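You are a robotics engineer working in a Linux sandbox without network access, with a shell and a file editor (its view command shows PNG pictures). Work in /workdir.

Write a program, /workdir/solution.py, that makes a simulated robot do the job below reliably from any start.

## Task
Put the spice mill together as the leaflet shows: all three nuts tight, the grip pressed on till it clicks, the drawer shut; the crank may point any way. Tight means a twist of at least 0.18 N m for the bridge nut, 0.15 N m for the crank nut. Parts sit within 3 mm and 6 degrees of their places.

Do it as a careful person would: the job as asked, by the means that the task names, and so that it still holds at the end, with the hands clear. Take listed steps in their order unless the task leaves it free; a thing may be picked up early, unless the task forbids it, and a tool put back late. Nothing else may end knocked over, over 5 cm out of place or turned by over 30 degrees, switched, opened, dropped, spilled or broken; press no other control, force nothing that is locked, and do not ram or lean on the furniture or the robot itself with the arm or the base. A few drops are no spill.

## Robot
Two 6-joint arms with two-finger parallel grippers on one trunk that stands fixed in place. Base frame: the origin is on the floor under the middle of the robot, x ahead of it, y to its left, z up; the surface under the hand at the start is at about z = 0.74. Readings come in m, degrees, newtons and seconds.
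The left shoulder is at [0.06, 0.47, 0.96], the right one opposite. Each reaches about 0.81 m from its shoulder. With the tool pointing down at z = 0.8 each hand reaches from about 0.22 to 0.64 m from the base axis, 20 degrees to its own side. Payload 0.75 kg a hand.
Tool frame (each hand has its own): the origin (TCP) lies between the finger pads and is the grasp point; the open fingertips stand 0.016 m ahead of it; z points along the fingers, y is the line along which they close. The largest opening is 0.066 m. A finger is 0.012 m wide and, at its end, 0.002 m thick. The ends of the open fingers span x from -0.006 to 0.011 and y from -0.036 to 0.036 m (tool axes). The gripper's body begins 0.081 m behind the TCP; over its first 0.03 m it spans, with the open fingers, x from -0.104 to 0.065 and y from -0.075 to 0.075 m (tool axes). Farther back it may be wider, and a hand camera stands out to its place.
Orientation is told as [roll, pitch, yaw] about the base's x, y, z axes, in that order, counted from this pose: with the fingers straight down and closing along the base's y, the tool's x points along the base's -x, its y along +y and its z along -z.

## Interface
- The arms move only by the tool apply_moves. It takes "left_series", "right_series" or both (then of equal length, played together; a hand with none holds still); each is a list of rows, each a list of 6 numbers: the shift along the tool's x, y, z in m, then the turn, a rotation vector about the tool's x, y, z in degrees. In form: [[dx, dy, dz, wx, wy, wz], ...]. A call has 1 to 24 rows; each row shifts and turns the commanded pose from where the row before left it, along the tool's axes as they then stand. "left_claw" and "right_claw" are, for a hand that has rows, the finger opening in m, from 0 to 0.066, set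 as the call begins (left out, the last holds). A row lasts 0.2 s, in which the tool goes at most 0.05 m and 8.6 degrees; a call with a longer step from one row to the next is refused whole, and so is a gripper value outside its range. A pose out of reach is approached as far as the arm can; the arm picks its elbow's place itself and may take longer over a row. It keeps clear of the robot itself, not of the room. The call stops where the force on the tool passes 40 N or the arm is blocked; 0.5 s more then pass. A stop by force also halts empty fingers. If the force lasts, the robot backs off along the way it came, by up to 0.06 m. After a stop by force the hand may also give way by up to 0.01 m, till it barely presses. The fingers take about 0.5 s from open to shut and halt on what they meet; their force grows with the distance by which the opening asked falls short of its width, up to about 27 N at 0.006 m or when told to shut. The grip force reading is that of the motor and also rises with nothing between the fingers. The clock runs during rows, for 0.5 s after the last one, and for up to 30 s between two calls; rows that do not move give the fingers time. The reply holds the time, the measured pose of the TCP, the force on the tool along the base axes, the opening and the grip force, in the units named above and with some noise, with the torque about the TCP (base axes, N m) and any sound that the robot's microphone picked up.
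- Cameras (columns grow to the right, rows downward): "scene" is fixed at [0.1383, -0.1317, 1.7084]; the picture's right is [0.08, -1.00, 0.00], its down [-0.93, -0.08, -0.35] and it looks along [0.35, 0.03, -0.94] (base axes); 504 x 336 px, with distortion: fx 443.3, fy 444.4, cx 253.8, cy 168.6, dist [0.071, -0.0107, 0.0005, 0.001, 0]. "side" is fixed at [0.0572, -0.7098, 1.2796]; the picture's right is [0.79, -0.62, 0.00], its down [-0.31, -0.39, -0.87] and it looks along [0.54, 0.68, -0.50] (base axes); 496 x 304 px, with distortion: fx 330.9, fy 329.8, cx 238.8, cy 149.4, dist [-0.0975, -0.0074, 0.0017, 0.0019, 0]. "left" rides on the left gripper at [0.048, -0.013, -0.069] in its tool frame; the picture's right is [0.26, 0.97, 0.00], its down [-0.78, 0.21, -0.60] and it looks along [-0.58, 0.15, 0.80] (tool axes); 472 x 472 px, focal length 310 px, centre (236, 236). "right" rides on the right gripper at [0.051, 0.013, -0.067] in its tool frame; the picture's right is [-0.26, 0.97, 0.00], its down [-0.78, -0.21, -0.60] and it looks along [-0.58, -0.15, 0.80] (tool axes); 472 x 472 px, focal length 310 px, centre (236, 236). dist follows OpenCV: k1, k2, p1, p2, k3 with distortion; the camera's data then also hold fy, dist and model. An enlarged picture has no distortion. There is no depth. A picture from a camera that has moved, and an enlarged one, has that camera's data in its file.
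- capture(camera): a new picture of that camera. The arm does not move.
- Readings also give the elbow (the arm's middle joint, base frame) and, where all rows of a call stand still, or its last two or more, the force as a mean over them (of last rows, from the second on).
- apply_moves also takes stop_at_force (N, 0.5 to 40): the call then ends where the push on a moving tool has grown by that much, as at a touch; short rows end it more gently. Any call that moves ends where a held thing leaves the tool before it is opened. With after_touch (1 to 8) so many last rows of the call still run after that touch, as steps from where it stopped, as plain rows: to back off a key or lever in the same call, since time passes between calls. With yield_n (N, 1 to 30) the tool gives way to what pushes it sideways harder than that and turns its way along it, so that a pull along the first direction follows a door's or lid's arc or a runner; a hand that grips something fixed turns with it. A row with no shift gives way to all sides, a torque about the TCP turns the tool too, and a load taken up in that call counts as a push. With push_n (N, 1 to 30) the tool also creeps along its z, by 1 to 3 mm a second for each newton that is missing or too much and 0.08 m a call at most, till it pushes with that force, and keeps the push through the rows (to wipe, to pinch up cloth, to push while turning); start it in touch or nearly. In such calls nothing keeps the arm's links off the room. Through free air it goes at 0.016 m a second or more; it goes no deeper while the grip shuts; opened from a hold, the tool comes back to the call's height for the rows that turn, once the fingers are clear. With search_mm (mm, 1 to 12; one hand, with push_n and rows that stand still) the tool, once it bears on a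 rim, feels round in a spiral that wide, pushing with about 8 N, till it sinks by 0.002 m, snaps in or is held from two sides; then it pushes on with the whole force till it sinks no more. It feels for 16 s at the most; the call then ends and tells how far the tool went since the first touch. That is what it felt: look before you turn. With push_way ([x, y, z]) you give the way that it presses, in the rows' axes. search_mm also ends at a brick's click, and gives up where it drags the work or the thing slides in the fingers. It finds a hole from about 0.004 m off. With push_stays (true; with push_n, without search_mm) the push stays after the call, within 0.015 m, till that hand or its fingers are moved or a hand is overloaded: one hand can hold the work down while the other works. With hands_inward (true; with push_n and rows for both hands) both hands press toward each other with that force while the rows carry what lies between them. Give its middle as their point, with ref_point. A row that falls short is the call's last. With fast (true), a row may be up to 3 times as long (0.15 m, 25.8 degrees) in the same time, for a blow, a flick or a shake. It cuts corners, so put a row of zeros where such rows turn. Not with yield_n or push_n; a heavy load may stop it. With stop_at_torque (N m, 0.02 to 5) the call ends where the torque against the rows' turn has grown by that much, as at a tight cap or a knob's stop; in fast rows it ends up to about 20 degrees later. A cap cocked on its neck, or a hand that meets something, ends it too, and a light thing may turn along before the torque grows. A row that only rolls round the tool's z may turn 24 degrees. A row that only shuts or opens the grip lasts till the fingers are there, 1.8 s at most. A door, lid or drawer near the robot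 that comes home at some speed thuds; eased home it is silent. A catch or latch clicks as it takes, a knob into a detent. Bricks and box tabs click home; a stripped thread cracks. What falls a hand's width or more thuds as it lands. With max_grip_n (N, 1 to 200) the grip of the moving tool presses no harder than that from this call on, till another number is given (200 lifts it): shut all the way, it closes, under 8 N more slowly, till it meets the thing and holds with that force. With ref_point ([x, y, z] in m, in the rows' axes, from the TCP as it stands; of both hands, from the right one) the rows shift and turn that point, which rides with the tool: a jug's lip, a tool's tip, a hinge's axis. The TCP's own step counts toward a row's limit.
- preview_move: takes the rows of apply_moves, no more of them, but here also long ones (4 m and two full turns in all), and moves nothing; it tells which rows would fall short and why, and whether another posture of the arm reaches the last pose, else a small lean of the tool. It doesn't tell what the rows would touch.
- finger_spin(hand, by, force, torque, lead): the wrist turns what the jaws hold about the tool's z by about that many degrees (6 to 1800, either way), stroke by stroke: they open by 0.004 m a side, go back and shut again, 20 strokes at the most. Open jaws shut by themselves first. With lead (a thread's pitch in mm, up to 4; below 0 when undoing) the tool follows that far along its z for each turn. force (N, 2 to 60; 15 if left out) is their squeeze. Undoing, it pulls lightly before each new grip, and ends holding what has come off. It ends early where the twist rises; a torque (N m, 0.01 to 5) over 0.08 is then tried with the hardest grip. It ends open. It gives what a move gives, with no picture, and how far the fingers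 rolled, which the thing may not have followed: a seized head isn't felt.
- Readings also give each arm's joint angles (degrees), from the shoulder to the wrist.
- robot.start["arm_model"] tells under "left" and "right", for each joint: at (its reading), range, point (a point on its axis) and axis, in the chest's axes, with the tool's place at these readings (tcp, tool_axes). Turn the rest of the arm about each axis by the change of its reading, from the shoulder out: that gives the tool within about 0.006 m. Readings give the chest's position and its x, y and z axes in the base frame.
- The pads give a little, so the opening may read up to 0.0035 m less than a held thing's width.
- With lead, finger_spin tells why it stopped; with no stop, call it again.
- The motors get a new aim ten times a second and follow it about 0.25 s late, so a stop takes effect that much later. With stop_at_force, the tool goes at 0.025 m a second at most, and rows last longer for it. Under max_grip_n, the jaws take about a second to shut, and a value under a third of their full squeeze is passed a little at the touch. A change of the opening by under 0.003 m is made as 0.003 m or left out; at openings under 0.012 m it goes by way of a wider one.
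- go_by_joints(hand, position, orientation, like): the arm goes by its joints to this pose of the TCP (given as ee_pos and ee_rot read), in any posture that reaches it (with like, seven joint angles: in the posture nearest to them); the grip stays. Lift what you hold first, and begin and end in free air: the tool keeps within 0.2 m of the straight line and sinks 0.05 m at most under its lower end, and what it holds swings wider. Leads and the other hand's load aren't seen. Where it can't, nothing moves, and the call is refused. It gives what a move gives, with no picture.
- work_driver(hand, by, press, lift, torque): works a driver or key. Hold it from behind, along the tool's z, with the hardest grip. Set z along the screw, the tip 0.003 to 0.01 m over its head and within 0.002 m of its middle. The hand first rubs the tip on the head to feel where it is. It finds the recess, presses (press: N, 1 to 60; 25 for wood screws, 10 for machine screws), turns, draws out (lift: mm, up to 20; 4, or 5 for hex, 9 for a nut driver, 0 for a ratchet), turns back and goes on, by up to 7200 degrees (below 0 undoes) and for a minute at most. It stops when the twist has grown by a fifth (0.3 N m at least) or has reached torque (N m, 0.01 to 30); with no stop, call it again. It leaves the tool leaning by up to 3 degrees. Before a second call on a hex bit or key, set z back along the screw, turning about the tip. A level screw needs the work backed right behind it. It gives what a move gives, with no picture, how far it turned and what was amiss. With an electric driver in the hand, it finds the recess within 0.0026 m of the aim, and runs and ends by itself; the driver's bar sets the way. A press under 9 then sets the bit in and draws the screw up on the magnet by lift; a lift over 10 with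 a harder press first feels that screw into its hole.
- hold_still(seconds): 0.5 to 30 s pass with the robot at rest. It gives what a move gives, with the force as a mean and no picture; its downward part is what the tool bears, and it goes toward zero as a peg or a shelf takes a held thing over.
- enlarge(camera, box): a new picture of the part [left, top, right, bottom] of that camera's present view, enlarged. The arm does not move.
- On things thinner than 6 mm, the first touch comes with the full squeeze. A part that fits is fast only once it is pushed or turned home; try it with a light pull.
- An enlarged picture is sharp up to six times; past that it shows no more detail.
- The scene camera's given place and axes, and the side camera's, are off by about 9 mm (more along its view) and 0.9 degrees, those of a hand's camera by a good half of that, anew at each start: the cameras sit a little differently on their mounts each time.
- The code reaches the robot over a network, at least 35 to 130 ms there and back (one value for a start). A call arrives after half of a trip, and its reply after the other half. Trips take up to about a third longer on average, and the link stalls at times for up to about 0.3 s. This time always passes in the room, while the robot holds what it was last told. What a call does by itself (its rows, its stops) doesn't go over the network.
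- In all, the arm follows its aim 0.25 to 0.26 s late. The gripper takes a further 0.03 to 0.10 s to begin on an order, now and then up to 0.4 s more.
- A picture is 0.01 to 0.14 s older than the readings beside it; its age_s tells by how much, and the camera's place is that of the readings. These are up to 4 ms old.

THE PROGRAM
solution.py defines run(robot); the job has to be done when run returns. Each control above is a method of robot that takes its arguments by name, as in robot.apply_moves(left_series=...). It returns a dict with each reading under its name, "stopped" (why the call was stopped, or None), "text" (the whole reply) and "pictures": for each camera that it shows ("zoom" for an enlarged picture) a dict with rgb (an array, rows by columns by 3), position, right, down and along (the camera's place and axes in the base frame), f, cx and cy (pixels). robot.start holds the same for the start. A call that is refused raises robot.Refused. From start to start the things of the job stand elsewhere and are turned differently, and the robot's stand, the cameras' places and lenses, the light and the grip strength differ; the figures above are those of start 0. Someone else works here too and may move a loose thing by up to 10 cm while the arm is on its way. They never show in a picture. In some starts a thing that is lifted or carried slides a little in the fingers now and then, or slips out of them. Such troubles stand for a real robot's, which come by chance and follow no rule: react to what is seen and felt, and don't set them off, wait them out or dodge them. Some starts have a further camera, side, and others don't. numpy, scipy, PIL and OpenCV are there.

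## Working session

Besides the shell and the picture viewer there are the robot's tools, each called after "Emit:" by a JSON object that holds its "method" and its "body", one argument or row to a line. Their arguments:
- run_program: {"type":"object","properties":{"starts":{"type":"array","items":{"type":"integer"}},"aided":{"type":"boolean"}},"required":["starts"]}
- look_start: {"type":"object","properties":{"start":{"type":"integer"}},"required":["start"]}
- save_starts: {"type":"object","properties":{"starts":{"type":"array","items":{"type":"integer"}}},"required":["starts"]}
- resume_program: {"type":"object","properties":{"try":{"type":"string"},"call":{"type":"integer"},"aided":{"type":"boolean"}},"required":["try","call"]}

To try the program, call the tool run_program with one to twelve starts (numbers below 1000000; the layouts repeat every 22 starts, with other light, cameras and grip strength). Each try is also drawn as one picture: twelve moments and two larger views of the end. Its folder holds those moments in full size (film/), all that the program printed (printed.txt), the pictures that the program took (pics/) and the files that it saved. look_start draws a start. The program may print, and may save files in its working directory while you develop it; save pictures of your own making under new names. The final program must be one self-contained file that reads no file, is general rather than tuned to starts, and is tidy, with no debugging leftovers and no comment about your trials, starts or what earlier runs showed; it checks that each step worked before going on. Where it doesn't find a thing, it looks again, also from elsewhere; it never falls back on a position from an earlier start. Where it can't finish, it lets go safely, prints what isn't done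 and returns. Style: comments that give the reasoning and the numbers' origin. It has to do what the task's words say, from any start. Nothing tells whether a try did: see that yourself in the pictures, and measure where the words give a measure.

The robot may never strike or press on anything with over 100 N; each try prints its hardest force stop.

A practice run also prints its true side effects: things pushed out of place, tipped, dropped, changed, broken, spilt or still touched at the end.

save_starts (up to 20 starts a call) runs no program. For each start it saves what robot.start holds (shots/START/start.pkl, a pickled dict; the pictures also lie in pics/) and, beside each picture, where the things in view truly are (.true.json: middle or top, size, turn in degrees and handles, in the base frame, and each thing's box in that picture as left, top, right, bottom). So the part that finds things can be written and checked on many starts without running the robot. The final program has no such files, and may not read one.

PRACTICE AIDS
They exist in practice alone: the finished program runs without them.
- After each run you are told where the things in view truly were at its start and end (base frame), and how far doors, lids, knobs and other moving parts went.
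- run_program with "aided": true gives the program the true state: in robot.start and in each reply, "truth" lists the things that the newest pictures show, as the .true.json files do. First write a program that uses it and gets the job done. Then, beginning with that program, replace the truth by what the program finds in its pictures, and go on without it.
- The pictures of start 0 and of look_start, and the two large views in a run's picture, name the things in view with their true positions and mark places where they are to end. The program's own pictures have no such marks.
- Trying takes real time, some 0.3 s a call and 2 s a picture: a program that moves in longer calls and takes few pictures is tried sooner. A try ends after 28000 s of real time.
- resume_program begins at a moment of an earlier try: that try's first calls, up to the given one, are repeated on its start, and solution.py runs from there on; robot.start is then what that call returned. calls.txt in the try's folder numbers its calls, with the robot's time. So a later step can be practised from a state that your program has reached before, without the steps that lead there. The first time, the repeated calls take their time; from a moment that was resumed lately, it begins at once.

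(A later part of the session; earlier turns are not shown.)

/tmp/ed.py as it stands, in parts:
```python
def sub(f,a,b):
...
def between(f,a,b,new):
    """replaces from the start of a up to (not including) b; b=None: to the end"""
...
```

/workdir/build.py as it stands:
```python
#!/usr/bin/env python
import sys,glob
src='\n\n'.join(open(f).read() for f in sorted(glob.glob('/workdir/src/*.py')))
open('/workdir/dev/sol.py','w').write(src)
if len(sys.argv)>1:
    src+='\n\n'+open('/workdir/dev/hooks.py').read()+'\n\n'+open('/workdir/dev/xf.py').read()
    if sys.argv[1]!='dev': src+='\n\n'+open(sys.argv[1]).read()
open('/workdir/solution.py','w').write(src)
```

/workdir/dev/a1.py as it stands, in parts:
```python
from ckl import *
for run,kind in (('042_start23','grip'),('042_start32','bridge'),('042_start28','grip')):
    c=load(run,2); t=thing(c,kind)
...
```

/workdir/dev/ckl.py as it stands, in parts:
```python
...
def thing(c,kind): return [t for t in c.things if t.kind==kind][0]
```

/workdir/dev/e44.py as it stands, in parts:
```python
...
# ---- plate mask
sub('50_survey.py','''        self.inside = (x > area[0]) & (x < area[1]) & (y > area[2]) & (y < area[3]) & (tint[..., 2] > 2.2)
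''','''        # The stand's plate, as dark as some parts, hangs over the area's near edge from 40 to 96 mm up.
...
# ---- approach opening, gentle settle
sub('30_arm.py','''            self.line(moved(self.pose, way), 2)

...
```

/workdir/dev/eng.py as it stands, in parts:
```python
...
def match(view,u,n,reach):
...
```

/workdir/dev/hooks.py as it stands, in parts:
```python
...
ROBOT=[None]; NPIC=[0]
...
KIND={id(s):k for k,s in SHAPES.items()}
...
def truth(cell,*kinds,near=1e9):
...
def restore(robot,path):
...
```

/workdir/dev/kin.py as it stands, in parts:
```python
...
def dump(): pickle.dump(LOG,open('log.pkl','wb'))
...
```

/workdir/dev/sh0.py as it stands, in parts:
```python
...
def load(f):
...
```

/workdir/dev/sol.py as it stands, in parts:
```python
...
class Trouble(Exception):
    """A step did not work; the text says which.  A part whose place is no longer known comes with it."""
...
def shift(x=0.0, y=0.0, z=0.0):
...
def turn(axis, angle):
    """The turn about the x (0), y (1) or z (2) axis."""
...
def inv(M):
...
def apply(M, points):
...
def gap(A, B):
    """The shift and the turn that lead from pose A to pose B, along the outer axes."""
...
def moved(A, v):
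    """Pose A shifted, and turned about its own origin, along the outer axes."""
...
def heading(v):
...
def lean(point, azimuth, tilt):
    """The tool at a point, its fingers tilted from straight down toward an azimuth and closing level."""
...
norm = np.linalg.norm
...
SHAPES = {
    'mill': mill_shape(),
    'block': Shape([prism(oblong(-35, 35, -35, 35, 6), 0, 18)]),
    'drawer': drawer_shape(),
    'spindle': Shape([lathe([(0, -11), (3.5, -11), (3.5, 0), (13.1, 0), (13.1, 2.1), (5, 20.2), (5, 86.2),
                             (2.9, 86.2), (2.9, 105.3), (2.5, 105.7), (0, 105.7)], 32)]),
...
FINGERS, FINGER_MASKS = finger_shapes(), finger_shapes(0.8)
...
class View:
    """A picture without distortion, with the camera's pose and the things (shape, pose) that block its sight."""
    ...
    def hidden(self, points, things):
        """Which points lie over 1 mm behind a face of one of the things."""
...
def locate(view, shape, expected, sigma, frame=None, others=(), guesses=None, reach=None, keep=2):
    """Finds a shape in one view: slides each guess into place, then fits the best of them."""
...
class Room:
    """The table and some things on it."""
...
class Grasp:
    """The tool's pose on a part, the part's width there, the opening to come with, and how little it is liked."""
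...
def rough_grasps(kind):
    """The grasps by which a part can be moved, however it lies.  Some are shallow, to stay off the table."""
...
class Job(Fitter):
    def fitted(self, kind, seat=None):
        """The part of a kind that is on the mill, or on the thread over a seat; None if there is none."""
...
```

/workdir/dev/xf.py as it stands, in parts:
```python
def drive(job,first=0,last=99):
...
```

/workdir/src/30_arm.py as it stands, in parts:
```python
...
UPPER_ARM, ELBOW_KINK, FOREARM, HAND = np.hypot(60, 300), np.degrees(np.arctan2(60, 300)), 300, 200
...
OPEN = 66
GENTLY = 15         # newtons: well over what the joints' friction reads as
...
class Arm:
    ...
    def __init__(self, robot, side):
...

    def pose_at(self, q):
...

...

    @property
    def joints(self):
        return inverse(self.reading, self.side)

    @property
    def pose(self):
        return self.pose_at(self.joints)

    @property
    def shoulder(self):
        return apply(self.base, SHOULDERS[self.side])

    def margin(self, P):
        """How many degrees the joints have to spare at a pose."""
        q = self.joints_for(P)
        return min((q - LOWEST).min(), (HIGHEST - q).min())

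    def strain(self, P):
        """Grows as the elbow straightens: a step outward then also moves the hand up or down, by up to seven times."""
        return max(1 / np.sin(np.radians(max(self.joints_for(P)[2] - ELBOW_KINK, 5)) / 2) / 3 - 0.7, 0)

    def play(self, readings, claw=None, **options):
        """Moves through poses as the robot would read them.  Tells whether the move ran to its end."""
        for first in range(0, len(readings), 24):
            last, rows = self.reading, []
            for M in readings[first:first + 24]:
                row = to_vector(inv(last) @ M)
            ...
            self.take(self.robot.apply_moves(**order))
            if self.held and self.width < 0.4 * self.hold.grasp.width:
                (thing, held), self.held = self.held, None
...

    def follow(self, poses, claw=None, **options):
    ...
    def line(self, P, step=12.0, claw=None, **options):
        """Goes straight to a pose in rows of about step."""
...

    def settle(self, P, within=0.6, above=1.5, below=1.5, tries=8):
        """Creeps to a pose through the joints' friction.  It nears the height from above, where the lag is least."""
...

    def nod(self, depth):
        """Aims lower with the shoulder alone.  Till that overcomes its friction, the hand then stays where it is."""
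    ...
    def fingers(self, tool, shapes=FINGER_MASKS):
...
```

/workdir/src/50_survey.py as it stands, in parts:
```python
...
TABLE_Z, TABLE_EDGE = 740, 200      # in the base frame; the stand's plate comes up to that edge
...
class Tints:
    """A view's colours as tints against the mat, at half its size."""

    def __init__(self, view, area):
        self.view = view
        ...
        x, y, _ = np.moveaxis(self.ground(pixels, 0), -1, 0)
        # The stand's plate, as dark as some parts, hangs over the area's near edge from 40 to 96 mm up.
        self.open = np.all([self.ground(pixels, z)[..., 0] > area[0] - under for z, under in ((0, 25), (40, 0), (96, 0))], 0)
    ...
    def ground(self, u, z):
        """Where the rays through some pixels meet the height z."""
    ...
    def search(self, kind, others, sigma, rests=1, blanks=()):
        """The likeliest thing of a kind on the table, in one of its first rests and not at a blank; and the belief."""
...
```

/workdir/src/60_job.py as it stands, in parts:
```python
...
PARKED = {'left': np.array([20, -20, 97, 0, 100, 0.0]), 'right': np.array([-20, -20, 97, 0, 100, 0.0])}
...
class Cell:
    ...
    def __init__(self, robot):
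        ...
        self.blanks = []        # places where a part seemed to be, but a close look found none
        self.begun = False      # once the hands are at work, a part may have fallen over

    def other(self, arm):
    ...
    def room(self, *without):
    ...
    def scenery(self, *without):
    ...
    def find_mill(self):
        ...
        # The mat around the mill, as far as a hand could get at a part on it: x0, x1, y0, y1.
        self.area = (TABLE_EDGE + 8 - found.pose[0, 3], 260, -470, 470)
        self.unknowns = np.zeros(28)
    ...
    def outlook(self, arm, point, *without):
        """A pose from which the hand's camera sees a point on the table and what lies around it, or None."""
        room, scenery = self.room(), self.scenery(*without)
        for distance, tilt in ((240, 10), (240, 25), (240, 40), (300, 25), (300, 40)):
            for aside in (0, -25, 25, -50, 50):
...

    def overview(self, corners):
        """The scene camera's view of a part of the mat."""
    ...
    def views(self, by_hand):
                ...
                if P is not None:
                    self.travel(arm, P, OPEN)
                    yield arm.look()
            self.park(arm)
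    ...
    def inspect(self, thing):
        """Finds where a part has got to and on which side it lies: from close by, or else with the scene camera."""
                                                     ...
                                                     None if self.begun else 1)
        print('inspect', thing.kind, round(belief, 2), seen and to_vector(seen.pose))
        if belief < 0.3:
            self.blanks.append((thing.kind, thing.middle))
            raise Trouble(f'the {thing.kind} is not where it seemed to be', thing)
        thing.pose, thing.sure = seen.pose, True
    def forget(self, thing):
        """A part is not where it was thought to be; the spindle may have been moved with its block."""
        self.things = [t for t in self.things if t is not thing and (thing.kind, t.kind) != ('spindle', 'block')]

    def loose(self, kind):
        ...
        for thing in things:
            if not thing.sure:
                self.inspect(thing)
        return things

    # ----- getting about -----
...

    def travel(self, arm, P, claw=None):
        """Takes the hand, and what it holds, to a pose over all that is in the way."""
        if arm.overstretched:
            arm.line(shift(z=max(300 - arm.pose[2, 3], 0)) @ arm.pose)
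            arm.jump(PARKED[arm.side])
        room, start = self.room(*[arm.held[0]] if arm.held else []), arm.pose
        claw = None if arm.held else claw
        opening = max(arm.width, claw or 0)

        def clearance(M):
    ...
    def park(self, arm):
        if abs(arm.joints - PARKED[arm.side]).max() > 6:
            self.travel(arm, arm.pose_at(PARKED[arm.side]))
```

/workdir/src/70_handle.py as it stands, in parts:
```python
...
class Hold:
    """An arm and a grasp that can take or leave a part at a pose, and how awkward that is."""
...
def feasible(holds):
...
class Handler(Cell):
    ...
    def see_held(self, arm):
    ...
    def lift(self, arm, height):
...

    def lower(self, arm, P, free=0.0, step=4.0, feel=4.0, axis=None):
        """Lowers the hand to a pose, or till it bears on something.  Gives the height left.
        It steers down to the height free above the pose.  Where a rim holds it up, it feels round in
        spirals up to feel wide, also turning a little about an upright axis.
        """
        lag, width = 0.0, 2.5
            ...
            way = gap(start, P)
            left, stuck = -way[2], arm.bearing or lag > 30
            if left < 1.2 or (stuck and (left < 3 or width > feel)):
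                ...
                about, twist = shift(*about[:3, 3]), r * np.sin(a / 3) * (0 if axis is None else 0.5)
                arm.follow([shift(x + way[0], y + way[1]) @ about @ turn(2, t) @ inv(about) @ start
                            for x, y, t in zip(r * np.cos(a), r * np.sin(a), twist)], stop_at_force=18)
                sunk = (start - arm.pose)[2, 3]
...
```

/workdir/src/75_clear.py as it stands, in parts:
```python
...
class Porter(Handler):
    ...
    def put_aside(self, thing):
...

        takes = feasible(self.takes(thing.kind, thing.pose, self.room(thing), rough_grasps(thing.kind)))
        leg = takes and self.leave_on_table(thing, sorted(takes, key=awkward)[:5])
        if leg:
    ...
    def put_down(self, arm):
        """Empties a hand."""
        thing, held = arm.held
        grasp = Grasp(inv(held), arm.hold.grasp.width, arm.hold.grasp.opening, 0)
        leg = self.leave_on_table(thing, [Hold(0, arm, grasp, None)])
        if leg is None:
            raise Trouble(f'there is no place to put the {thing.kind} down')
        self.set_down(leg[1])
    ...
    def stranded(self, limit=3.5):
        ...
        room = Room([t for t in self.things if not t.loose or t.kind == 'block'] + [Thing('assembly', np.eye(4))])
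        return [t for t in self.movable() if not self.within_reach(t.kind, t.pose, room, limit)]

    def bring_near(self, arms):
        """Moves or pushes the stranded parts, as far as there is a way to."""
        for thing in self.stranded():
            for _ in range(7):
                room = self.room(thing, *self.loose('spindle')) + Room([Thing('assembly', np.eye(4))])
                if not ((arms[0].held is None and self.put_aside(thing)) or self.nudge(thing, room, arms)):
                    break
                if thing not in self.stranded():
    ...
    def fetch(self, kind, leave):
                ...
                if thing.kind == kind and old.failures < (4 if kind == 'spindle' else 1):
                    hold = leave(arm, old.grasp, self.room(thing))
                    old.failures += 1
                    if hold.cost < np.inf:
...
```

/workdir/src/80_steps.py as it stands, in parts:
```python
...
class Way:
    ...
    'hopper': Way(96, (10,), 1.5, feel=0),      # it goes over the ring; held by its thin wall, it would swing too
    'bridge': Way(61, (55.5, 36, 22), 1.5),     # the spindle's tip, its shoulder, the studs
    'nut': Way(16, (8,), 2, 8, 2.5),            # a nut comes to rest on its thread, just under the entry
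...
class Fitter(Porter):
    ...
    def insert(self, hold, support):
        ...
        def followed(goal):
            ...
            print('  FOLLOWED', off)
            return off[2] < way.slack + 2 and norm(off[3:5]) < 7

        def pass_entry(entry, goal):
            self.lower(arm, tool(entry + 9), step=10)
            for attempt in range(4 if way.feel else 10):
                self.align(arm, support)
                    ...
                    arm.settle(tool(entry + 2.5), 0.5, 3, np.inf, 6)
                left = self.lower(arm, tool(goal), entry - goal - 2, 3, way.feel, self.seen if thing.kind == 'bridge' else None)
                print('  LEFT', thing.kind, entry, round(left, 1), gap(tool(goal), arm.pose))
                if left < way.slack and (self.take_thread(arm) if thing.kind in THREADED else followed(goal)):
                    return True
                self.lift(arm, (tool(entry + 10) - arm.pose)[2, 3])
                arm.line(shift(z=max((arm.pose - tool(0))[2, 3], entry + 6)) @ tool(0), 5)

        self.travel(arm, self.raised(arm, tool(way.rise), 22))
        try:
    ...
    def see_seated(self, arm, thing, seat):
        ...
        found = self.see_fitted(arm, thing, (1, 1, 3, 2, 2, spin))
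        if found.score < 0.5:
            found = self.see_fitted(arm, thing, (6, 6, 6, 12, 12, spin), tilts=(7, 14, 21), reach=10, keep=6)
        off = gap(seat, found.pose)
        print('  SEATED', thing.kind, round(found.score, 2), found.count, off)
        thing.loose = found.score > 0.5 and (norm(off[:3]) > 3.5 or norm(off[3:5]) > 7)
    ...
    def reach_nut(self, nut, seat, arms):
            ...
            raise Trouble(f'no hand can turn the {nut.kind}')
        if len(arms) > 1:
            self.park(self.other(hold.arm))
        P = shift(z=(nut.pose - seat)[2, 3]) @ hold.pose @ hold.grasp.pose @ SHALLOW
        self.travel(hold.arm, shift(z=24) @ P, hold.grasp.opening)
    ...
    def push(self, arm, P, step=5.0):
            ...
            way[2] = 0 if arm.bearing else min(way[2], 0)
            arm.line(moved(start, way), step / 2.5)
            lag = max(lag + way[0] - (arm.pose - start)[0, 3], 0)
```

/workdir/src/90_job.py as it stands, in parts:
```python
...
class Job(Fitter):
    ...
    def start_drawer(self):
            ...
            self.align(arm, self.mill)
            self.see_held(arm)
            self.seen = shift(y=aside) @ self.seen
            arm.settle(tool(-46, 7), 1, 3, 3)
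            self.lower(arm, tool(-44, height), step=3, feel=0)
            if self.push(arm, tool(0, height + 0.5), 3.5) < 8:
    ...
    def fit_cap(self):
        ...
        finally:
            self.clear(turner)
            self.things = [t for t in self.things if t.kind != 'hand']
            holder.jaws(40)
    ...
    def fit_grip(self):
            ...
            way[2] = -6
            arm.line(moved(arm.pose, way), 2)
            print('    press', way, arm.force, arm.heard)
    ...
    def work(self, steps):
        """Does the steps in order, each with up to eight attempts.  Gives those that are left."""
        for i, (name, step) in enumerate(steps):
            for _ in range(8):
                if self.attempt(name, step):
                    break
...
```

```bash
cd /workdir; cat dev/sh0.py | head -20; cat > dev/t2.py <<'E'
from sh0 import load
from sol import *
import glob,re
np.set_printoptions(precision=2,suppress=True,linewidth=200)
for run in ['037_start7','041_start25','042_start22','042_start28','043_start32','043_start28','041_start14']:
    txt=open(f'/workdir/runs/{run}/printed.txt').read()
    seg=txt[txt.index('==== STEP 6'):txt.index('==== STEP 7')]
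    print(run)
    for l in seg.splitlines():
        m=re.match(r'   see (\d+) mill',l)
        if m:
            d,v=load(f'/workdir/runs/{run}/v{int(m[1]):04d}_mill.pkl')
            mill=d['found']; others=[(SHAPES[k],M if k=='bridge' else mill@M) for k,M in d['others'] if k!='spindle']+[(SHAPES['mill'],mill)]
            f=locate(v,SHAPES['spindle'],mill@shift(z=58),(0.4,0.4,0.4,1.5,1.5,0.1),mill@shift(z=58),others,reach=5)
            print('  ',m[1],round(f.score,2),f.count,'shoulder at',apply(inv(mill)@f.pose,(0,0,86)), 'sd',np.sqrt(np.diag(np.linalg.inv(f.weight+np.diag(1/np.array((0.4,0.4,0.4,1.5,1.5,0.1))**2))))[3:5])
        elif 'LEFT' in l or 'wiggle' in l: print('      ',l[:70])
E
python dev/t2.py; sed -n '/^SHAPES/,$p' src/10_shapes.py | head -60
```

```text
import glob,pickle,sys
from sol import *
np.set_printoptions(precision=1,suppress=True,linewidth=200)
def load(f):
    d=pickle.load(open(f,'rb'))
    v=View.__new__(View)
    pic=dict(rgb=d['rgb'],f=d['f'],cx=d['centre'][0]+0.5,cy=d['centre'][1]+0.5)
    v=View(pic,d['camera'],[(FINGER_MASKS[int(k[-1])],M) for k,M in d['blockers']])
    assert abs(v.centre-d['centre']).max()<1e-6,(v.centre,d['centre'])
    return d,v
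for run in sys.argv[1:]:
  for f in sorted(glob.glob(f'/workdir/runs/{run}/v*.pkl')):
    kind=f.split('_')[-1][:-4]
    if kind=='mill': continue
    d=pickle.load(open(f,'rb'))
    if tuple(d['sigma'])!=(2,0.7,2,2,5,2): continue
    d,v=load(f)
    oth=[(SHAPES[k],M) for k,M in d['others']]
    pads=d['frame']; E=d['expected']; sh=SHAPES[kind]
    a=locate(v,sh,E,d['sigma'],pads,oth)
037_start7
   388 0.0 0 shoulder at [  0.  -0. 144.] sd [1.5 1.5]
         LEFT bridge 55.5 0.0 [ 1.29  0.64  0.02 -0.03  0.06  0.37]
   397 0.0 0 shoulder at [  0.  -0. 144.] sd [1.5 1.5]
           wiggle [ 0.85 -0.77  5.5  -1.64 -1.24 -0.25] 19.3 [ 4.  -2.   5.5]
           wiggle [ 0.1   0.43  5.62 -1.84 -1.17 -0.38] 19.4 [ 3.7 -2.5  5.6]
         LEFT bridge 36 5.6 [ 0.1   0.43  5.62 -1.84 -1.17 -0.38]
   421 0.0 0 shoulder at [  0.   0. 144.] sd [1.5 1.5]
         LEFT bridge 36 0.2 [ 0.43 -0.04  0.21  0.17 -0.39 -0.35]
   435 0.7 22 shoulder at [ -0.17   0.67 144.01] sd [1.03 0.28]
           wiggle [-0.6   1.01  0.43 -0.02  0.99  0.18] -6.4 [ 3.7 -2.4 -1.4]
         LEFT bridge 22 0.4 [-0.6   1.01  0.43 -0.02  0.99  0.18]
   447 0.77 58 shoulder at [  0.01  -0.88 144.16] sd [0.54 0.25]
041_start25
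   536 0.0 0 shoulder at [  0.  -0. 144.] sd [1.5 1.5]
         LEFT bridge 55.5 -1.7 [-0.92 -0.16 -1.69 -0.73  1.38  0.27]
   543 0.59 9 shoulder at [ -0.1   -0.14 143.99] sd [0.51 0.25]
           wiggle [-1.03 -0.39  6.23  0.61  0.01 -0.43] 8.0 [-4.3 -0.9  2.9]
           wiggle [-0.24 -0.38  6.23  0.81  0.09 -0.58] 11.0 [-1.7 -0.9  6.4]
         LEFT bridge 36 6.2 [-0.24 -0.38  6.23  0.81  0.09 -0.58]
   561 0.55 9 shoulder at [ -0.31  -0.22 143.99] sd [0.51 0.25]
           wiggle [-0.13 -0.66  6.33  0.71 -0.09 -0.79] 14.7 [-3.8 -1.4  2.9]
           wiggle [-0.13 -0.56  6.33  0.71 -0.09 -0.89] 17.7 [-1.8 -1.   6.5]
         LEFT bridge 36 6.3 [-0.13 -0.56  6.33  0.71 -0.09 -0.89]
   583 1.0 9 shoulder at [ -0.89   0.1  144.  ] sd [1.49 0.54]
           wiggle [-2.55  0.16  5.93 -0.26 -0.33  0.02] 5.4 [-3.  -1.3 -2.2]
         LEFT bridge 36 1.1 [-0.84  1.07  1.07  0.04  0.1   0.18]
   598 0.56 16 shoulder at [ -0.21   0.26 144.01] sd [0.57 0.25]
         LEFT bridge 22 -0.3 [-0.02  0.36 -0.33 -0.09  0.4  -0.19]
   619 0.63 56 shoulder at [  0.76   0.74 144.11] sd [0.5  0.24]
042_start22
   390 0.0 0 shoulder at [  0.   0. 144.] sd [1.5 1.5]
         LEFT bridge 55.5 -5.7 [ 0.05 -0.44 -5.7  -0.11  0.12  0.06]
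   395 0.0 0 shoulder at [ -0.  -0. 144.] sd [1.5 1.5]
           wiggle [-0.93  0.09  5.4   0.56 -0.8  -0.33] 2.9 [-3.4 -0.8  3.4]
           wiggle [-1.36 -2.75 -3.13 -0.28  0.15 -0.23] -2.7 [-3.  -2.  -1.9]
         LEFT bridge 36 -3.1 [-1.36 -2.75 -3.13 -0.28  0.15 -0.23]
   410 0.69 18 shoulder at [ -1.86  -1.88 143.88] sd [0.36 0.24]
         LEFT bridge 22 -0.2 [ 0.91  0.18 -0.24  0.05 -0.09  0.08]
   429 0.74 49 shoulder at [ -0.29   0.15 144.01] sd [0.34 0.24]
042_start28
   482 0.94 50 shoulder at [ -0.23  -0.71 144.  ] sd [1.1  0.23]
         LEFT bridge 55.5 0.9 [-0.85  0.89  0.91  0.08 -0.4   0.55]
   495 0.9 32 shoulder at [ -0.52  -0.39 144.  ] sd [1.29 0.34]
           wiggle [ 0.02  0.73  4.76  1.    0.28 -0.48] 11.3 [-1.5 -0.5  6.7]
           wiggle [ 0.4   0.22  4.5   1.1   0.42 -0.33] 11.0 [-1.9 -0.9  6.2]
         LEFT bridge 36 4.5 [ 0.4   0.22  4.5   1.1   0.42 -0.33]
   514 0.92 41 shoulder at [  1.18  -0.53 143.99] sd [1.24 0.3 ]
         LEFT bridge 36 0.9 [ 0.18  1.51  0.91  0.31 -0.6   0.35]
   535 0.79 28 shoulder at [ -0.01  -0.11 143.98] sd [1.37 0.21]
         LEFT bridge 22 0.2 [ 0.07 -0.45  0.25 -0.23  0.17  0.11]
   555 0.74 43 shoulder at [ -0.08  -0.04 144.03] sd [0.98 0.25]
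043_start32
   429 0.89 68 shoulder at [  0.28   0.64 144.08] sd [0.53 0.19]
         LEFT bridge 55.5 -2.0 [-2.98 -0.07 -1.95 -0.78  1.03  0.48]
   434 0.9 31 shoulder at [ -0.1   -0.25 144.03] sd [1.28 0.26]
         LEFT bridge 36 1.0 [ 0.92  0.52  1.01  0.56  0.11 -0.19]
   448 0.85 53 shoulder at [ -0.28  -1.06 143.97] sd [1.19 0.3 ]
         LEFT bridge 36 -2.6 [ 1.06 -0.63 -2.56  0.19  0.02  0.32]
   469 0.38 10 shoulder at [ -0.17   0.04 144.  ] sd [1.48 1.02]
         LEFT bridge 36 -28.4 [-22.34 -14.38 -28.37  -0.19   0.34   0.1 ]
   479 0.71 70 shoulder at [  0.16   0.35 144.13] sd [0.8  0.31]
         LEFT bridge 22 1.1 [-22.47 -14.72   1.14  -0.1    0.6   -0.3 ]
   484 0.83 41 shoulder at [ -0.19   0.42 144.02] sd [0.58 0.28]
   485 0.81 41 shoulder at [ -0.21   0.41 144.01] sd [0.6  0.28]
043_start28
   380 0.94 49 shoulder at [ -0.27  -0.43 144.  ] sd [1.1  0.22]
         LEFT bridge 55.5 -0.8 [ 1.59  1.19 -0.85  0.2  -0.28  0.25]
   395 0.96 30 shoulder at [ -0.38  -0.28 144.  ] sd [1.27 0.34]
         LEFT bridge 36 -0.2 [-0.39  0.24 -0.22  0.05 -0.16  0.11]
   406 0.68 26 shoulder at [ -0.44  -0.22 143.95] sd [1.46 0.2 ]
         LEFT bridge 22 -0.5 [-0.73 -0.36 -0.54 -0.19  0.58  0.45]
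   428 0.74 45 shoulder at [ -0.15  -0.07 144.05] sd [1.14 0.25]
041_start14
   392 0.0 0 shoulder at [ -0.   0. 144.] sd [1.5 1.5]
         LEFT bridge 55.5 -1.9 [ 0.32 -0.25 -1.91 -0.06 -0.07 -0.13]
   398 0.0 0 shoulder at [  0.  -0. 144.] sd [1.5 1.5]
         LEFT bridge 36 0.2 [ 0.2  -0.04  0.18 -0.5   0.51 -0.04]
   407 0.78 19 shoulder at [ -1.31  -0.27 143.93] sd [1.19 0.24]
         LEFT bridge 22 1.0 [ 0.42 -0.29  0.98 -0.11  0.42 -0.23]
   431 0.75 54 shoulder at [ -0.49   0.72 144.11] sd [0.92 0.24]
SHAPES = {
    'mill': mill_shape(),
    'block': Shape([prism(oblong(-35, 35, -35, 35, 6), 0, 18)]),
    'drawer': drawer_shape(),
    'spindle': Shape([lathe([(0, -11), (3.5, -11), (3.5, 0), (13.1, 0), (13.1, 2.1), (5, 20.2), (5, 86.2),
                             (2.9, 86.2), (2.9, 105.3), (2.5, 105.7), (0, 105.7)], 32)]),
    'ring': Shape([lathe([(15, 0), (19.8, 0), (21, 1.5), (21, 26), (16.8, 26), (14, 8), (15, 0)])]),
    'hopper': Shape([lathe([(21.5, 10), (21.5, 0), *HOPPER_PROFILE, (31.4, 34), (26, 20), (21.5, 10)], 48)]),
    'bridge': Shape([prism(oblong(-60, 60, -12, 12, 11, 6), 0, 14)],
                    [level(circle(r, 24, (x, 0)), 14) for r, x in ((3.7, -STUD_Y), (5.5, 0), (3.7, STUD_Y))]),
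    'nut': Shape([lathe([(0, 0), (6.5, 0), (6.5, 5.5), (12.2, 5.5), (12.9, 6.4), (12.9, 14.7), (12.2, 16), (0, 16)])],
                 [level(circle(3.85, 24), 16)]),
    'crank': Shape([prism(circle(11), 0, 11.7), prism(oblong(8, 79, -7, 7, 6.9, 6), 0, 9.7),
                    lathe([(3.5, 9.7), (3.5, 24), (2.3, 25.2), (0, 25.2)], 24, (PIN, 0))],
                   [level(circle(3.3, 24), 11.7)]),
    'cap': Shape([prism(circle(7), 0, 4), np.array([level(star(*r), z) for r, z in (
        ((0, 0), 4), ((13.07, 11.2), 4), ((13.07, 11.2), 15), ((10.06, 8.63), 18), ((0, 0), 18))])]),
    'grip': Shape([lathe([(0, 0), (8, 0), (8.5, 6), (12.5, 17), (13.5, 22), (13, 27), (10, 31), (5, 33), (0, 33)], 32)]),
    'leaflet': Shape([prism(oblong(0, 1, -210, 210), 9, 309)]),
}
FINGERS, FINGER_MASKS = finger_shapes(), finger_shapes(0.8)
```

```bash
cd /workdir; cat dev/xf.py; cat dev/xa.py; cat dev/ed.py; sed -n 1,93p src/00_head.py; grep -n "park(self.other" src/*.py; grep -n "Tints(" src/*.py dev/*.py | head -20
```

```text
def drive(job,first=0,last=99):
    steps=job.steps()
    for i,st in enumerate(steps):
        if i<first or i>last: continue
        print(f'==== STEP {i} {st[0]} call {job.robot.n} t {job.robot.t}')
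        left=job.work([st])
        if i==0 and not left:
            LAY=pickle.load(open('/workdir/dev/layouts.pkl','rb'))
            m=min((l['mill'] for l in LAY.values()),key=lambda m:norm(np.array(m[:2])+job.base[:2,3])); job.truebase=shift(-m[0],-m[1],-740)
        if left: print('GAVE UP',st[0]); break
        save(job,str(i))
    job.finish()
    print('END t',job.robot.t,'calls',job.robot.n,'wall',round(time.time()-T0))
def run(robot):
    robot=ROBOT[0]=Rec(robot); drive(Job(robot),0,12)
def sub(f,a,b):
    f='/workdir/src/'+f; s=open(f).read(); assert s.count(a)==1,(f,a,s.count(a)); open(f,'w').write(s.replace(a,b))
def between(f,a,b,new):
    """replaces from the start of a up to (not including) b; b=None: to the end"""
    f='/workdir/src/'+f; s=open(f).read(); assert s.count(a)==1,(f,a,s.count(a)); i=s.index(a); j=len(s) if b is None else s.index(b,i+1); open(f,'w').write(s[:i]+new+s[j:])
"""Puts the spice mill together with two ViperX arms.

Lengths are in mm and angles in degrees.  Poses are 4 x 4 matrices in the mill's frame: the origin lies on the
table under the spindle, x points to the mill's back and z up.
"""
from functools import partial
from itertools import count, islice, product

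import cv2
import numpy as np
from scipy.optimize import least_squares
from scipy.spatial.transform import Rotation


class Trouble(Exception):
    """A step did not work; the text says which.  A part whose place is no longer known comes with it."""

    def __init__(self, text, lost=None):
        super().__init__(text)
        self.lost = lost


# ---------------------------------------------------------------------------------------------------------------
# Poses
# ---------------------------------------------------------------------------------------------------------------

def pose(R=None, p=(0, 0, 0)):
    M = np.eye(4)
    M[:3, 3] = p
    if R is not None:
        M[:3, :3] = R
    return M


def shift(x=0.0, y=0.0, z=0.0):
    return pose(None, (x, y, z))


def turn(axis, angle):
    """The turn about the x (0), y (1) or z (2) axis."""
    c, s = np.cos(np.radians(angle)), np.sin(np.radians(angle))
    i, j = (axis + 1) % 3, (axis + 2) % 3
    M = np.eye(4)
    M[i, i], M[i, j], M[j, i], M[j, j] = c, -s, s, c
    return M


def inv(M):
    return pose(M[:3, :3].T, -M[:3, :3].T @ M[:3, 3])


def apply(M, points):
    return np.asarray(points) @ M[:3, :3].T + M[:3, 3]


def from_vector(v):
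    """Six numbers, a shift and a rotation vector, as a pose."""
    return pose(Rotation.from_rotvec(np.radians(v[3:6])).as_matrix(), v[:3])


def to_vector(M):
    return np.r_[M[:3, 3], np.degrees(Rotation.from_matrix(M[:3, :3]).as_rotvec())]


def gap(A, B):
    """The shift and the turn that lead from pose A to pose B, along the outer axes."""
    return to_vector(pose(B[:3, :3] @ A[:3, :3].T, B[:3, 3] - A[:3, 3]))


def moved(A, v):
    """Pose A shifted, and turned about its own origin, along the outer axes."""
    return pose(from_vector(v)[:3, :3] @ A[:3, :3], A[:3, 3] + v[:3])


def heading(v):
    return np.degrees(np.arctan2(v[1], v[0]))


def wrap(angle, period=360):
    return (angle + period / 2) % period - period / 2


def slant(M):
    """The angle between a pose's z axis and the vertical."""
    return np.degrees(np.arccos(np.clip(M[2, 2], -1, 1)))


def lean(point, azimuth, tilt):
    """The tool at a point, its fingers tilted from straight down toward an azimuth and closing level."""
    return shift(*point) @ turn(2, azimuth) @ turn(1, 180 - tilt)


norm = np.linalg.norm
src/60_job.py:182:                self.park(self.other(arm))
src/70_handle.py:179:        self.park(self.other(arm))
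src/75_clear.py:156:        self.park(self.other(arm))
src/80_steps.py:220:            self.park(self.other(hold.arm))
src/80_steps.py:263:        self.park(self.other(arm))
src/90_job.py:81:        self.park(self.other(arm))
src/60_job.py:40:        belief, mill = Tints(view, area).search('mill', [], (8, 8, 8, 0.5, 0.5, 6))
src/60_job.py:149:            tints = Tints(view, self.area)
src/60_job.py:188:        belief, seen = Tints(view, self.area).search(thing.kind, self.scenery(thing), (4, 4, 1.5, 0.5, 0.5, 8),
dev/cache0.py:4:    p,th=over(i); v=View(p,shift(z=-740)@camera_pose(p)); b,f=Tints(v,(250,750,-350,350)).search('mill',[],(8,8,8,.5,.5,6)); W=inv(th[0][1])
dev/col1.py:4:    p,_=over(i); v=View(p,C[i][0]); T=Tints(v); line=f'{i}'
dev/det0.py:4:    t0=time.time(); p,_=over(i); v=View(p,C[i][0]); th=C[i][1]; T=Tints(v); f=T.leaflet(); oth=[(SHAPES['mill'],np.eye(4)),(SHAPES['leaflet'],f.pose)]; line=f'{i:2d} {f.score:.1f}'; res=[]
dev/e42.py:57:sub('60_job.py',"belief, seen = Tints(view, self.area).search(thing.kind, self.scenery(thing), (4, 4, 1.5, 0.5, 0.5, 8), None)",
dev/e42.py:58:"""belief, seen = Tints(view, self.area).search(thing.kind, self.scenery(thing), (4, 4, 1.5, 0.5, 0.5, 8),
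dev/lf1.py:6:    p,th=over(i); v=View(p,shift(z=-740)@camera_pose(p)); b,f=Tints(v,(250,750,-350,350)).search('mill',[],(8,8,8,.5,.5,6)); v.camera=inv(f.pose)@v.camera
dev/lf2.py:4:    p,th=over(i); v=View(p,shift(z=-740)@camera_pose(p)); b,f=Tints(v,(250,750,-350,350)).search('mill',[],(8,8,8,.5,.5,6)); v.camera=inv(f.pose)@v.camera
dev/sol.py:996:        belief, mill = Tints(view, area).search('mill', [], (8, 8, 8, 0.5, 0.5, 6))
dev/sol.py:1105:            tints = Tints(view, self.area)
dev/sol.py:1144:        belief, seen = Tints(view, self.area).search(thing.kind, self.scenery(thing), (4, 4, 1.5, 0.5, 0.5, 8),
dev/x1.py:7:    picture=overview(robot,apply(inv(cell.base),level(oblong(*WORK_AREA),0))); T=Tints(View(picture,cell.scene))
```

```bash
cd /workdir; cp -r src src_043; cat > dev/e60.py <<'E'
import sys; sys.path.insert(0,'/workdir/dev')
from ed import *
# --- one arm at a time
sub('60_job.py',"""                self.park(self.other(arm))
                self.travel(arm, P, OPEN)
                view""","""                self.travel(arm, P, OPEN)
                view""")
sub('70_handle.py',"""        self.park(self.other(arm))
""","")
sub('75_clear.py',"""        self.park(self.other(arm))
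""","")
sub('80_steps.py',"""        if len(arms) > 1:
            self.park(self.other(hold.arm))
""","")
sub('80_steps.py',"""        self.park(self.other(arm))
""","")
sub('90_job.py',"""        self.park(self.other(arm))
""","")
sub('60_job.py','''    def travel(self, arm, P, claw=None):
        """Takes the hand, and what it holds, to a pose over all that is in the way."""
''','''    def travel(self, arm, P, claw=None):
        """Takes a hand to a pose.  The other arm makes way, unless its hand has to stay at the mill."""
        if not any(t.kind == 'hand' for t in self.things):
            self.park(self.other(arm))
        self.go(arm, P, claw)

    def go(self, arm, P, claw=None):
        """Takes the hand, and what it holds, to a pose over all that is in the way."""
''')
sub('60_job.py',"self.travel(arm, arm.pose_at(PARKED[arm.side]))","self.go(arm, arm.pose_at(PARKED[arm.side]))")
sub('90_job.py',"""            self.clear(turner)
""","""            self.attempt('take a hand away', partial(self.clear, turner))
""")
# --- the plate's mask
sub('50_survey.py',"def __init__(self, view, area):","def __init__(self, view, area, stand):")
between('50_survey.py',"        # The stand's plate, as dark","        green =",
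"""        # The stand's plate, as dark as some parts, hangs over the table's near edge from 40 to 96 mm up.
        self.open = np.all([apply(inv(stand), self.ground(pixels, z))[..., 0] > TABLE_EDGE + beyond
                            for z, beyond in ((0, -18), (40, 6), (96, 6))], 0)
        self.inside = self.open & (x > area[0]) & (x < area[1]) & (y > area[2]) & (y < area[3]) & (tint[..., 2] > 2.2)
""")
sub('60_job.py',"Tints(view, area).search('mill'","Tints(view, area, shift(z=-TABLE_Z)).search('mill'")
sub('60_job.py',"self.area = (TABLE_EDGE + 8 - found.pose[0, 3], 260, -470, 470)","self.area = (TABLE_EDGE - 25 - found.pose[0, 3], 260, -470, 470)")
sub('60_job.py',"            tints = Tints(view, self.area)\n","            tints = Tints(view, self.area, self.stand.pose)\n")
between('60_job.py',"        belief, seen = Tints(view, self.area).search(","        print('inspect'",
"""        belief, seen = Tints(view, self.area, self.stand.pose).search(
            thing.kind, self.scenery(thing), (4, 4, 1.5, 0.5, 0.5, 8), None if self.begun else 1)
""")
sub('60_job.py',"""            self.blanks.append((thing.kind, thing.middle))
            raise Trouble(f'the {thing.kind} is not where it seemed""","""            raise Trouble(f'the {thing.kind} is not where it seemed""")
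sub('60_job.py',"""        self.things = [t for t in self.things if t is not thing and""","""        self.blanks += [] if thing.sure else [(thing.kind, thing.middle)]
        self.things = [t for t in self.things if t is not thing and""")
between('60_job.py',"        room, scenery = self.room(), self.scenery(*without)\n","    def overview",
'''        room, scenery, plate, best = self.room(), self.scenery(*without), Room([self.stand]), (-np.inf, None)
        for distance, tilt in ((240, 10), (240, 25), (240, 40), (300, 25), (300, 40)):
            for aside in (0, -25, 25, -50, 50, -75, 75):
                P = lean(point, heading(point - arm.shoulder) + aside, tilt) @ shift(20, 0, -distance)
                if (arm.margin(P) > 0 and room.clearance(P, OPEN) > 25
                        and not View(arm.lens, P @ arm.eye).hidden(point[None], scenery).any()):
                    # The line of sight should also pass well clear of the stand's plate.
                    best = max(best, (plate.distance(np.linspace(point, (P @ arm.eye)[:3, 3], 20)[4:], 35), P),
                               key=lambda b: b[0])
        return best[1]

''')
# --- unsure things are looked at before they are moved
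sub('75_clear.py',"""        for thing in self.stranded():
            for _ in range(7):
""","""        for thing in self.stranded():
            for _ in range(7):
                if not thing.sure:
                    self.inspect(thing)
""")
sub('75_clear.py',"""        return [t for t in self.movable() if not self.within_reach(t.kind, t.pose, room, limit)]""",
"""        # After many setbacks it is better to get on; a part is tried for again when its turn comes.
        return [t for t in self.movable() if self.setbacks < 7 and not self.within_reach(t.kind, t.pose, room, limit)]""")
sub('75_clear.py',"""        takes = feasible(self.takes(thing.kind, thing.pose, self.room(thing), rough_grasps(thing.kind)))
        leg =""","""        if not thing.sure:
            self.inspect(thing)
        takes = feasible(self.takes(thing.kind, thing.pose, self.room(thing), rough_grasps(thing.kind)))
        leg =""")
sub('60_job.py',"""        self.begun = False      # once""","""        self.setbacks = 0       # in the present step
        self.begun = False      # once""")
sub('90_job.py',"""each with up to eight attempts""","""each with up to twelve attempts""")
sub('90_job.py',"""            for _ in range(8):
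                if self.attempt(name, step):""","""            for self.setbacks in range(12):
                if self.attempt(name, step):""")
# --- a slip is told by the robot at once
sub('30_arm.py',"if self.held and self.width < 0.4 * self.hold.grasp.width:","if self.held and (self.width < 0.4 * self.hold.grasp.width or 'left the tool' in str(self.reply['stopped'])):")
# --- fine steps spare a stretched elbow
between('30_arm.py',"    def settle(self","    def nod(self",'''    @property
    def focus(self):
        """What has to be put in place, in the tool's frame: the held part, or else the tool."""
        return self.held[1] if self.held else np.eye(4)

    def leant(self, P):
        """A pose nearby, leant about the focus by up to 1.5 degrees so that a nearly straight elbow need hardly move."""
        now, then = (apply(M, (0, 0, -HAND)) - self.shoulder for M in (self.pose, P))
        axis = np.cross(then + self.shoulder - (P @ self.focus)[:3, 3], then / norm(then))
        angle = np.degrees((norm(now) - norm(then)) / norm(axis)) * self.strain(P) / (self.strain(P) + 0.3)
        return moved(P @ self.focus, np.r_[0, 0, 0, axis / norm(axis) * np.clip(angle, -1.5, 1.5)]) @ inv(self.focus)

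    def settle(self, P, within=0.6, above=1.5, below=1.5, tries=8):
        """Creeps to a pose through the joints' friction.  It nears the height from above, where the lag is least."""
        for _ in range(tries):
            way = gap(self.pose @ self.focus, P @ self.focus)
            if -above < way[2] < below:
                if norm(way[:2]) < within and norm(way[3:]) < 0.7 + min(self.strain(P), 1):
                    break
                way[2] = 0
            way[2] *= 0.7 if way[2] < 0 else 1.3
            aim = self.leant(moved(self.pose @ self.focus, way) @ inv(self.focus))
            if not self.line(aim, 2, stop_at_force=GENTLY) or norm(self.force) > GENTLY:
                break

''')
sub('70_handle.py',"def lower(self, arm, P, free=0.0, step=4.0, feel=4.0, axis=None):","def lower(self, arm, P, free=0.0, step=4.0, feel=4.0, axis=None, patience=30):")
sub('70_handle.py',"""        spirals up to feel wide, also turning a little about an upright axis.
""","""        spirals up to feel wide, also turning a little about an upright axis.  It counts as held up when it
        bears on something, or lags behind its aim by patience.
""")
sub('70_handle.py',"arm.bearing or lag > 30","arm.bearing or lag > patience")
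sub('70_handle.py',"""                arm.follow([shift(x + way[0], y + way[1]) @ about @ turn(2, t) @ inv(about) @ start
""","""                arm.follow([arm.leant(shift(x + way[0], y + way[1]) @ about @ turn(2, t) @ inv(about) @ start)
""")
sub('70_handle.py',"arm.line(moved(start, way), step / 2.5)","arm.line(arm.leant(moved(start, way)), step / 2.5)")
sub('80_steps.py',"arm.line(moved(start, way), step / 2.5)","arm.line(arm.leant(moved(start, way)), step / 2.5)")
sub('90_job.py',"arm.line(moved(arm.pose, way), 2)","arm.line(arm.leant(moved(arm.pose, way)), 2)")
# --- insertion
sub('80_steps.py',"return off[2] < way.slack + 2 and norm(off[3:5]) < 7","return off[2] < way.slack + 2 and norm(off[:2]) < 6 and norm(off[3:5]) < 7")
sub('80_steps.py',"""                self.see_held(arm)
                # The pictures' error""","""                self.see_held(arm)
                if arm.margin(tool(goal)) < -7:         # it has turned too far in the fingers
                    break
                # The pictures' error""")
sub('80_steps.py',"for attempt in range(4 if way.feel else 10):","for attempt in range(5 if way.feel else 10):")
sub('80_steps.py',"""                left = self.lower(arm, tool(goal), entry - goal - 2, 3, way.feel, self.seen if thing.kind == 'bridge' else None)
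""","""                # Held by one end, the bridge turns in the fingers before the push can be felt.
                axis, patience = (self.seen, 8) if thing.kind == 'bridge' else (None, 30)
                left = self.lower(arm, tool(goal), entry - goal - 2, 3, way.feel, axis, patience)
""")
sub('80_steps.py',"'bridge': Way(61, (55.5, 36, 22), 1.5),     #","'bridge': Way(61, (55.5, 36, 22), 1.5, feel=6),     #")
sub('80_steps.py',"""                self.lift(arm, (tool(entry + 10) - arm.pose)[2, 3])
                arm.line(shift(z=max((arm.pose - tool(0))[2, 3], entry + 6)) @ tool(0), 5)
""","""                self.lift(arm, (tool(entry + 10) - arm.pose)[2, 3])
                if arm.margin(tool(goal)) > -7:
                    arm.line(arm.leant(shift(z=max((arm.pose - tool(0))[2, 3], entry + 6)) @ tool(0)), 5)
""")
sub('80_steps.py',"""        off = gap(seat, found.pose)
        print('  SEATED'""","""        if found.score < 0.5:
            found = self.see_fitted(arm, thing, (20, 20, 10, 12, 12, 3 * spin), reach=45)
        off = gap(seat, found.pose)
        print('  SEATED'""")
sub('75_clear.py',"""                    hold = leave(arm, old.grasp, self.room(thing))
""","""                    hold = leave(arm, arm.grasp, self.room(thing))
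""")
sub('75_clear.py',"""        thing, held = arm.held
        grasp = Grasp(inv(held), arm.hold.grasp.width, arm.hold.grasp.opening, 0)
        leg = self.leave_on_table(thing, [Hold(0, arm, grasp, None)])
        if leg is None:
            raise Trouble(f'there is no place to put the {thing.kind} down')""","""        leg = self.leave_on_table(arm.held[0], [Hold(0, arm, arm.grasp, None)])
        if leg is None:
            raise Trouble(f'there is no place to put the {arm.held[0].kind} down')""")
sub('30_arm.py',"""    def leant(self, P):""",'''    @property
    def grasp(self):
        """How the held part really sits in the fingers."""
        return Grasp(inv(self.held[1]), self.hold.grasp.width, self.hold.grasp.opening, 0)

    def leant(self, P):''')
E
python dev/e60.py && cat >> dev/hooks.py <<'E'
_tinit=Tints.__init__
def _t2(s,view,area,stand):
    _tinit(s,view,area,stand)
    if ROBOT[0] and ROBOT[0].n>20: pickle.dump(dict(rgb=view.rgb,f=view.f,centre=view.centre,camera=view.camera,blockers=[(KIND.get(id(x),'finger%d'%(x is FINGER_MASKS[1])),M) for x,M in view.blockers],area=area,stand=stand),open(f't{ROBOT[0].n:04d}.pkl','wb'))
Tints.__init__=_t2
E
sed -i 's/    if not hasattr(cell,.stand.).*/    cell.setbacks=0/' dev/hooks.py; ./build.py dev; python dev/det1.py
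```

```text
 1  grip 0.03 missing ['grip']
 0  missing []
 3  missing []
 2  bridge 0.67 cap 0.66 missing []
 4  missing []
 5  missing []
 6  crank 0.56 missing []
 7  hopper 0.47 missing []
 9  missing []
 8  crank 0.69 missing []
11  missing []
10  missing []
12  missing []
13  missing []
14  missing []
15  missing []
16  missing []
17  ring 0.66 missing []
18  missing []
19  missing []
```

```bash
cd /workdir; cat > dev/x60.py <<'E'
def run(robot):
    job=restore(robot,'/workdir/runs/043_start32/ck_5.pkl')
    job.area=(job.area[0]-30,*job.area[1:])
    for k in range(4):
        drive(job,6,6)
        b=job.fitted('bridge')
        if not b: break
        truth(job,'bridge')
        if k<3: b.loose=True
E
./build.py dev/x60.py
```

```text
(no output)
```

Emit:
{"method": "resume_program", "body": {
  "try": "043_start32",
  "call": 402,
  "aided": true
}}

```text
start 32: the program ran to its end; ended at 2097 s after 1031 calls; force stops 0; side effects: none; picture: runs/044_start32/film.png
truly, at the start (base frame, m): spice drawer middle [0.431, 0.15, 0.756], turned -125.0 degrees; burr spindle middle [0.638, 0.092, 0.805], turned -93.0 degrees; ring burr middle [0.434, -0.039, 0.753], turned 84.0 degrees; copper hopper middle [0.475, 0.329, 0.757], turned 111.0 degrees; mill bridge middle [0.662, -0.231, 0.747], turned -94.0 degrees; mill crank middle [0.452, -0.285, 0.752], turned 149.0 degrees; bridge nut middle [0.347, -0.055, 0.748], turned 14.0 degrees; bridge nut middle [0.542, -0.204, 0.748], turned 7.0 degrees; crank nut middle [0.492, -0.13, 0.749], turned -53.0 degrees; crank grip middle [0.337, -0.237, 0.752], turned 150.0 degrees; spindle block middle [0.638, 0.092, 0.749], turned -93.0 degrees
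truly, at the end (base frame, m): spice drawer middle [0.571, -0.021, 0.764], turned -90.0 degrees; burr spindle middle [0.587, -0.02, 0.846], turned -74.0 degrees; ring burr middle [0.586, -0.021, 0.811], turned 34.0 degrees; copper hopper middle [0.586, -0.021, 0.831], turned -29.0 degrees; mill bridge middle [0.586, -0.021, 0.855], turned -90.0 degrees; mill crank middle [0.452, -0.285, 0.752], turned 149.0 degrees; bridge nut middle [0.347, -0.055, 0.748], turned 14.0 degrees; bridge nut middle [0.542, -0.204, 0.748], turned 7.0 degrees; crank nut middle [0.492, -0.13, 0.749], turned -53.0 degrees; crank grip middle [0.337, -0.237, 0.752], turned 150.0 degrees; drip dish middle [0.387, 0.54, 0.748], turned -90.0 degrees; steel infuser middle [0.497, 0.51, 0.763], turned -90.0 degrees; tank lid middle [0.372, 0.72, 0.753], turned -90.0 degrees; small oak shelf middle [0.489, 0.66, 0.747], turned -90.0 degrees
   0.18 -127.2  -127.2 ]
Trying to put the bridge on: the bridge was not found.
survey bridge 0.31 [-300.58 -483.37    0.      0.      0.      1.12]
inspect bridge 0.14 [-354.54 -483.65   12.      0.52  127.04  127.04]
Trying to put the bridge on: the bridge is not where it seemed to be.
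survey bridge 0.15 [-234.77 -482.41    0.      0.      0.      0.28]
survey bridge 0.02 [ 212.99 -436.03    0.      0.      0.      0.06]
survey bridge 0.0 None
survey bridge 0.0 None
survey bridge 0.0 None
survey bridge 0.06 [ 240.73 -123.41    0.      0.      0.    176.27]
survey bridge 0.0 None
survey bridge 0.0 None
survey bridge 0.06 [-154.14 -459.5    12.     90.      0.02    0.02]
survey bridge 0.03 [ 165.28 -472.11   -0.      0.      0.      1.88]
Trying to put the bridge on: the bridge was not found.
survey bridge 0.27 [-301.08 -483.34    0.      0.      0.      1.18]
survey bridge 0.0 None
survey bridge 0.15 [  94.17 -141.15   12.     34.47  106.79  106.79]
survey bridge 0.0 None
survey bridge 0.0 None
survey bridge 0.09 [ 222.66 -122.11    0.      0.      0.    176.24]
survey bridge 0.0 None
survey bridge 0.0 None
survey bridge 0.04 [-141.44 -459.31   12.     90.      0.12    0.12]
survey bridge 0.03 [ 172.8  -472.97   12.      0.14 -127.22 -127.22]
Trying to put the bridge on: the bridge was not found.
survey bridge 0.28 [-300.03 -483.31    0.      0.      0.      1.21]
survey bridge 0.01 [-115.57 -389.28    0.      0.      0.    158.14]
survey bridge 0.21 [ 165.37 -165.31    0.      0.      0.    159.03]
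survey bridge 0.0 None
survey bridge 0.0 None
survey bridge 0.1 [ 241.73 -123.08   -0.      0.      0.    176.26]
survey bridge 0.0 None
survey bridge 0.0 None
survey bridge 0.05 [-131.27 -473.21    0.      0.      0.      0.37]
survey bridge 0.03 [ 172.17 -470.82    0.      0.      0.      0.15]
Trying to put the bridge on: the bridge was not found.
survey bridge 0.27 [-300.04 -483.29    0.      0.      0.      1.2 ]
survey bridge 0.08 [ -80.91 -454.39    0.      0.      0.    161.92]
survey bridge 0.11 [ 174.2  -170.85    0.      0.      0.    161.34]
survey bridge 0.0 None
survey bridge 0.0 None
survey bridge 0.07 [ 223.21 -122.11    0.      0.      0.    176.24]
survey bridge 0.0 None
survey bridge 0.0 None
survey bridge 0.06 [-144.29 -459.52   12.     90.      0.44    0.44]
survey bridge 0.04 [ 174.46 -472.48    0.      0.      0.      1.99]
Trying to put the bridge on: the bridge was not found.
GAVE UP put the bridge on
END t 2096.9 calls 1433 wall 1699
```

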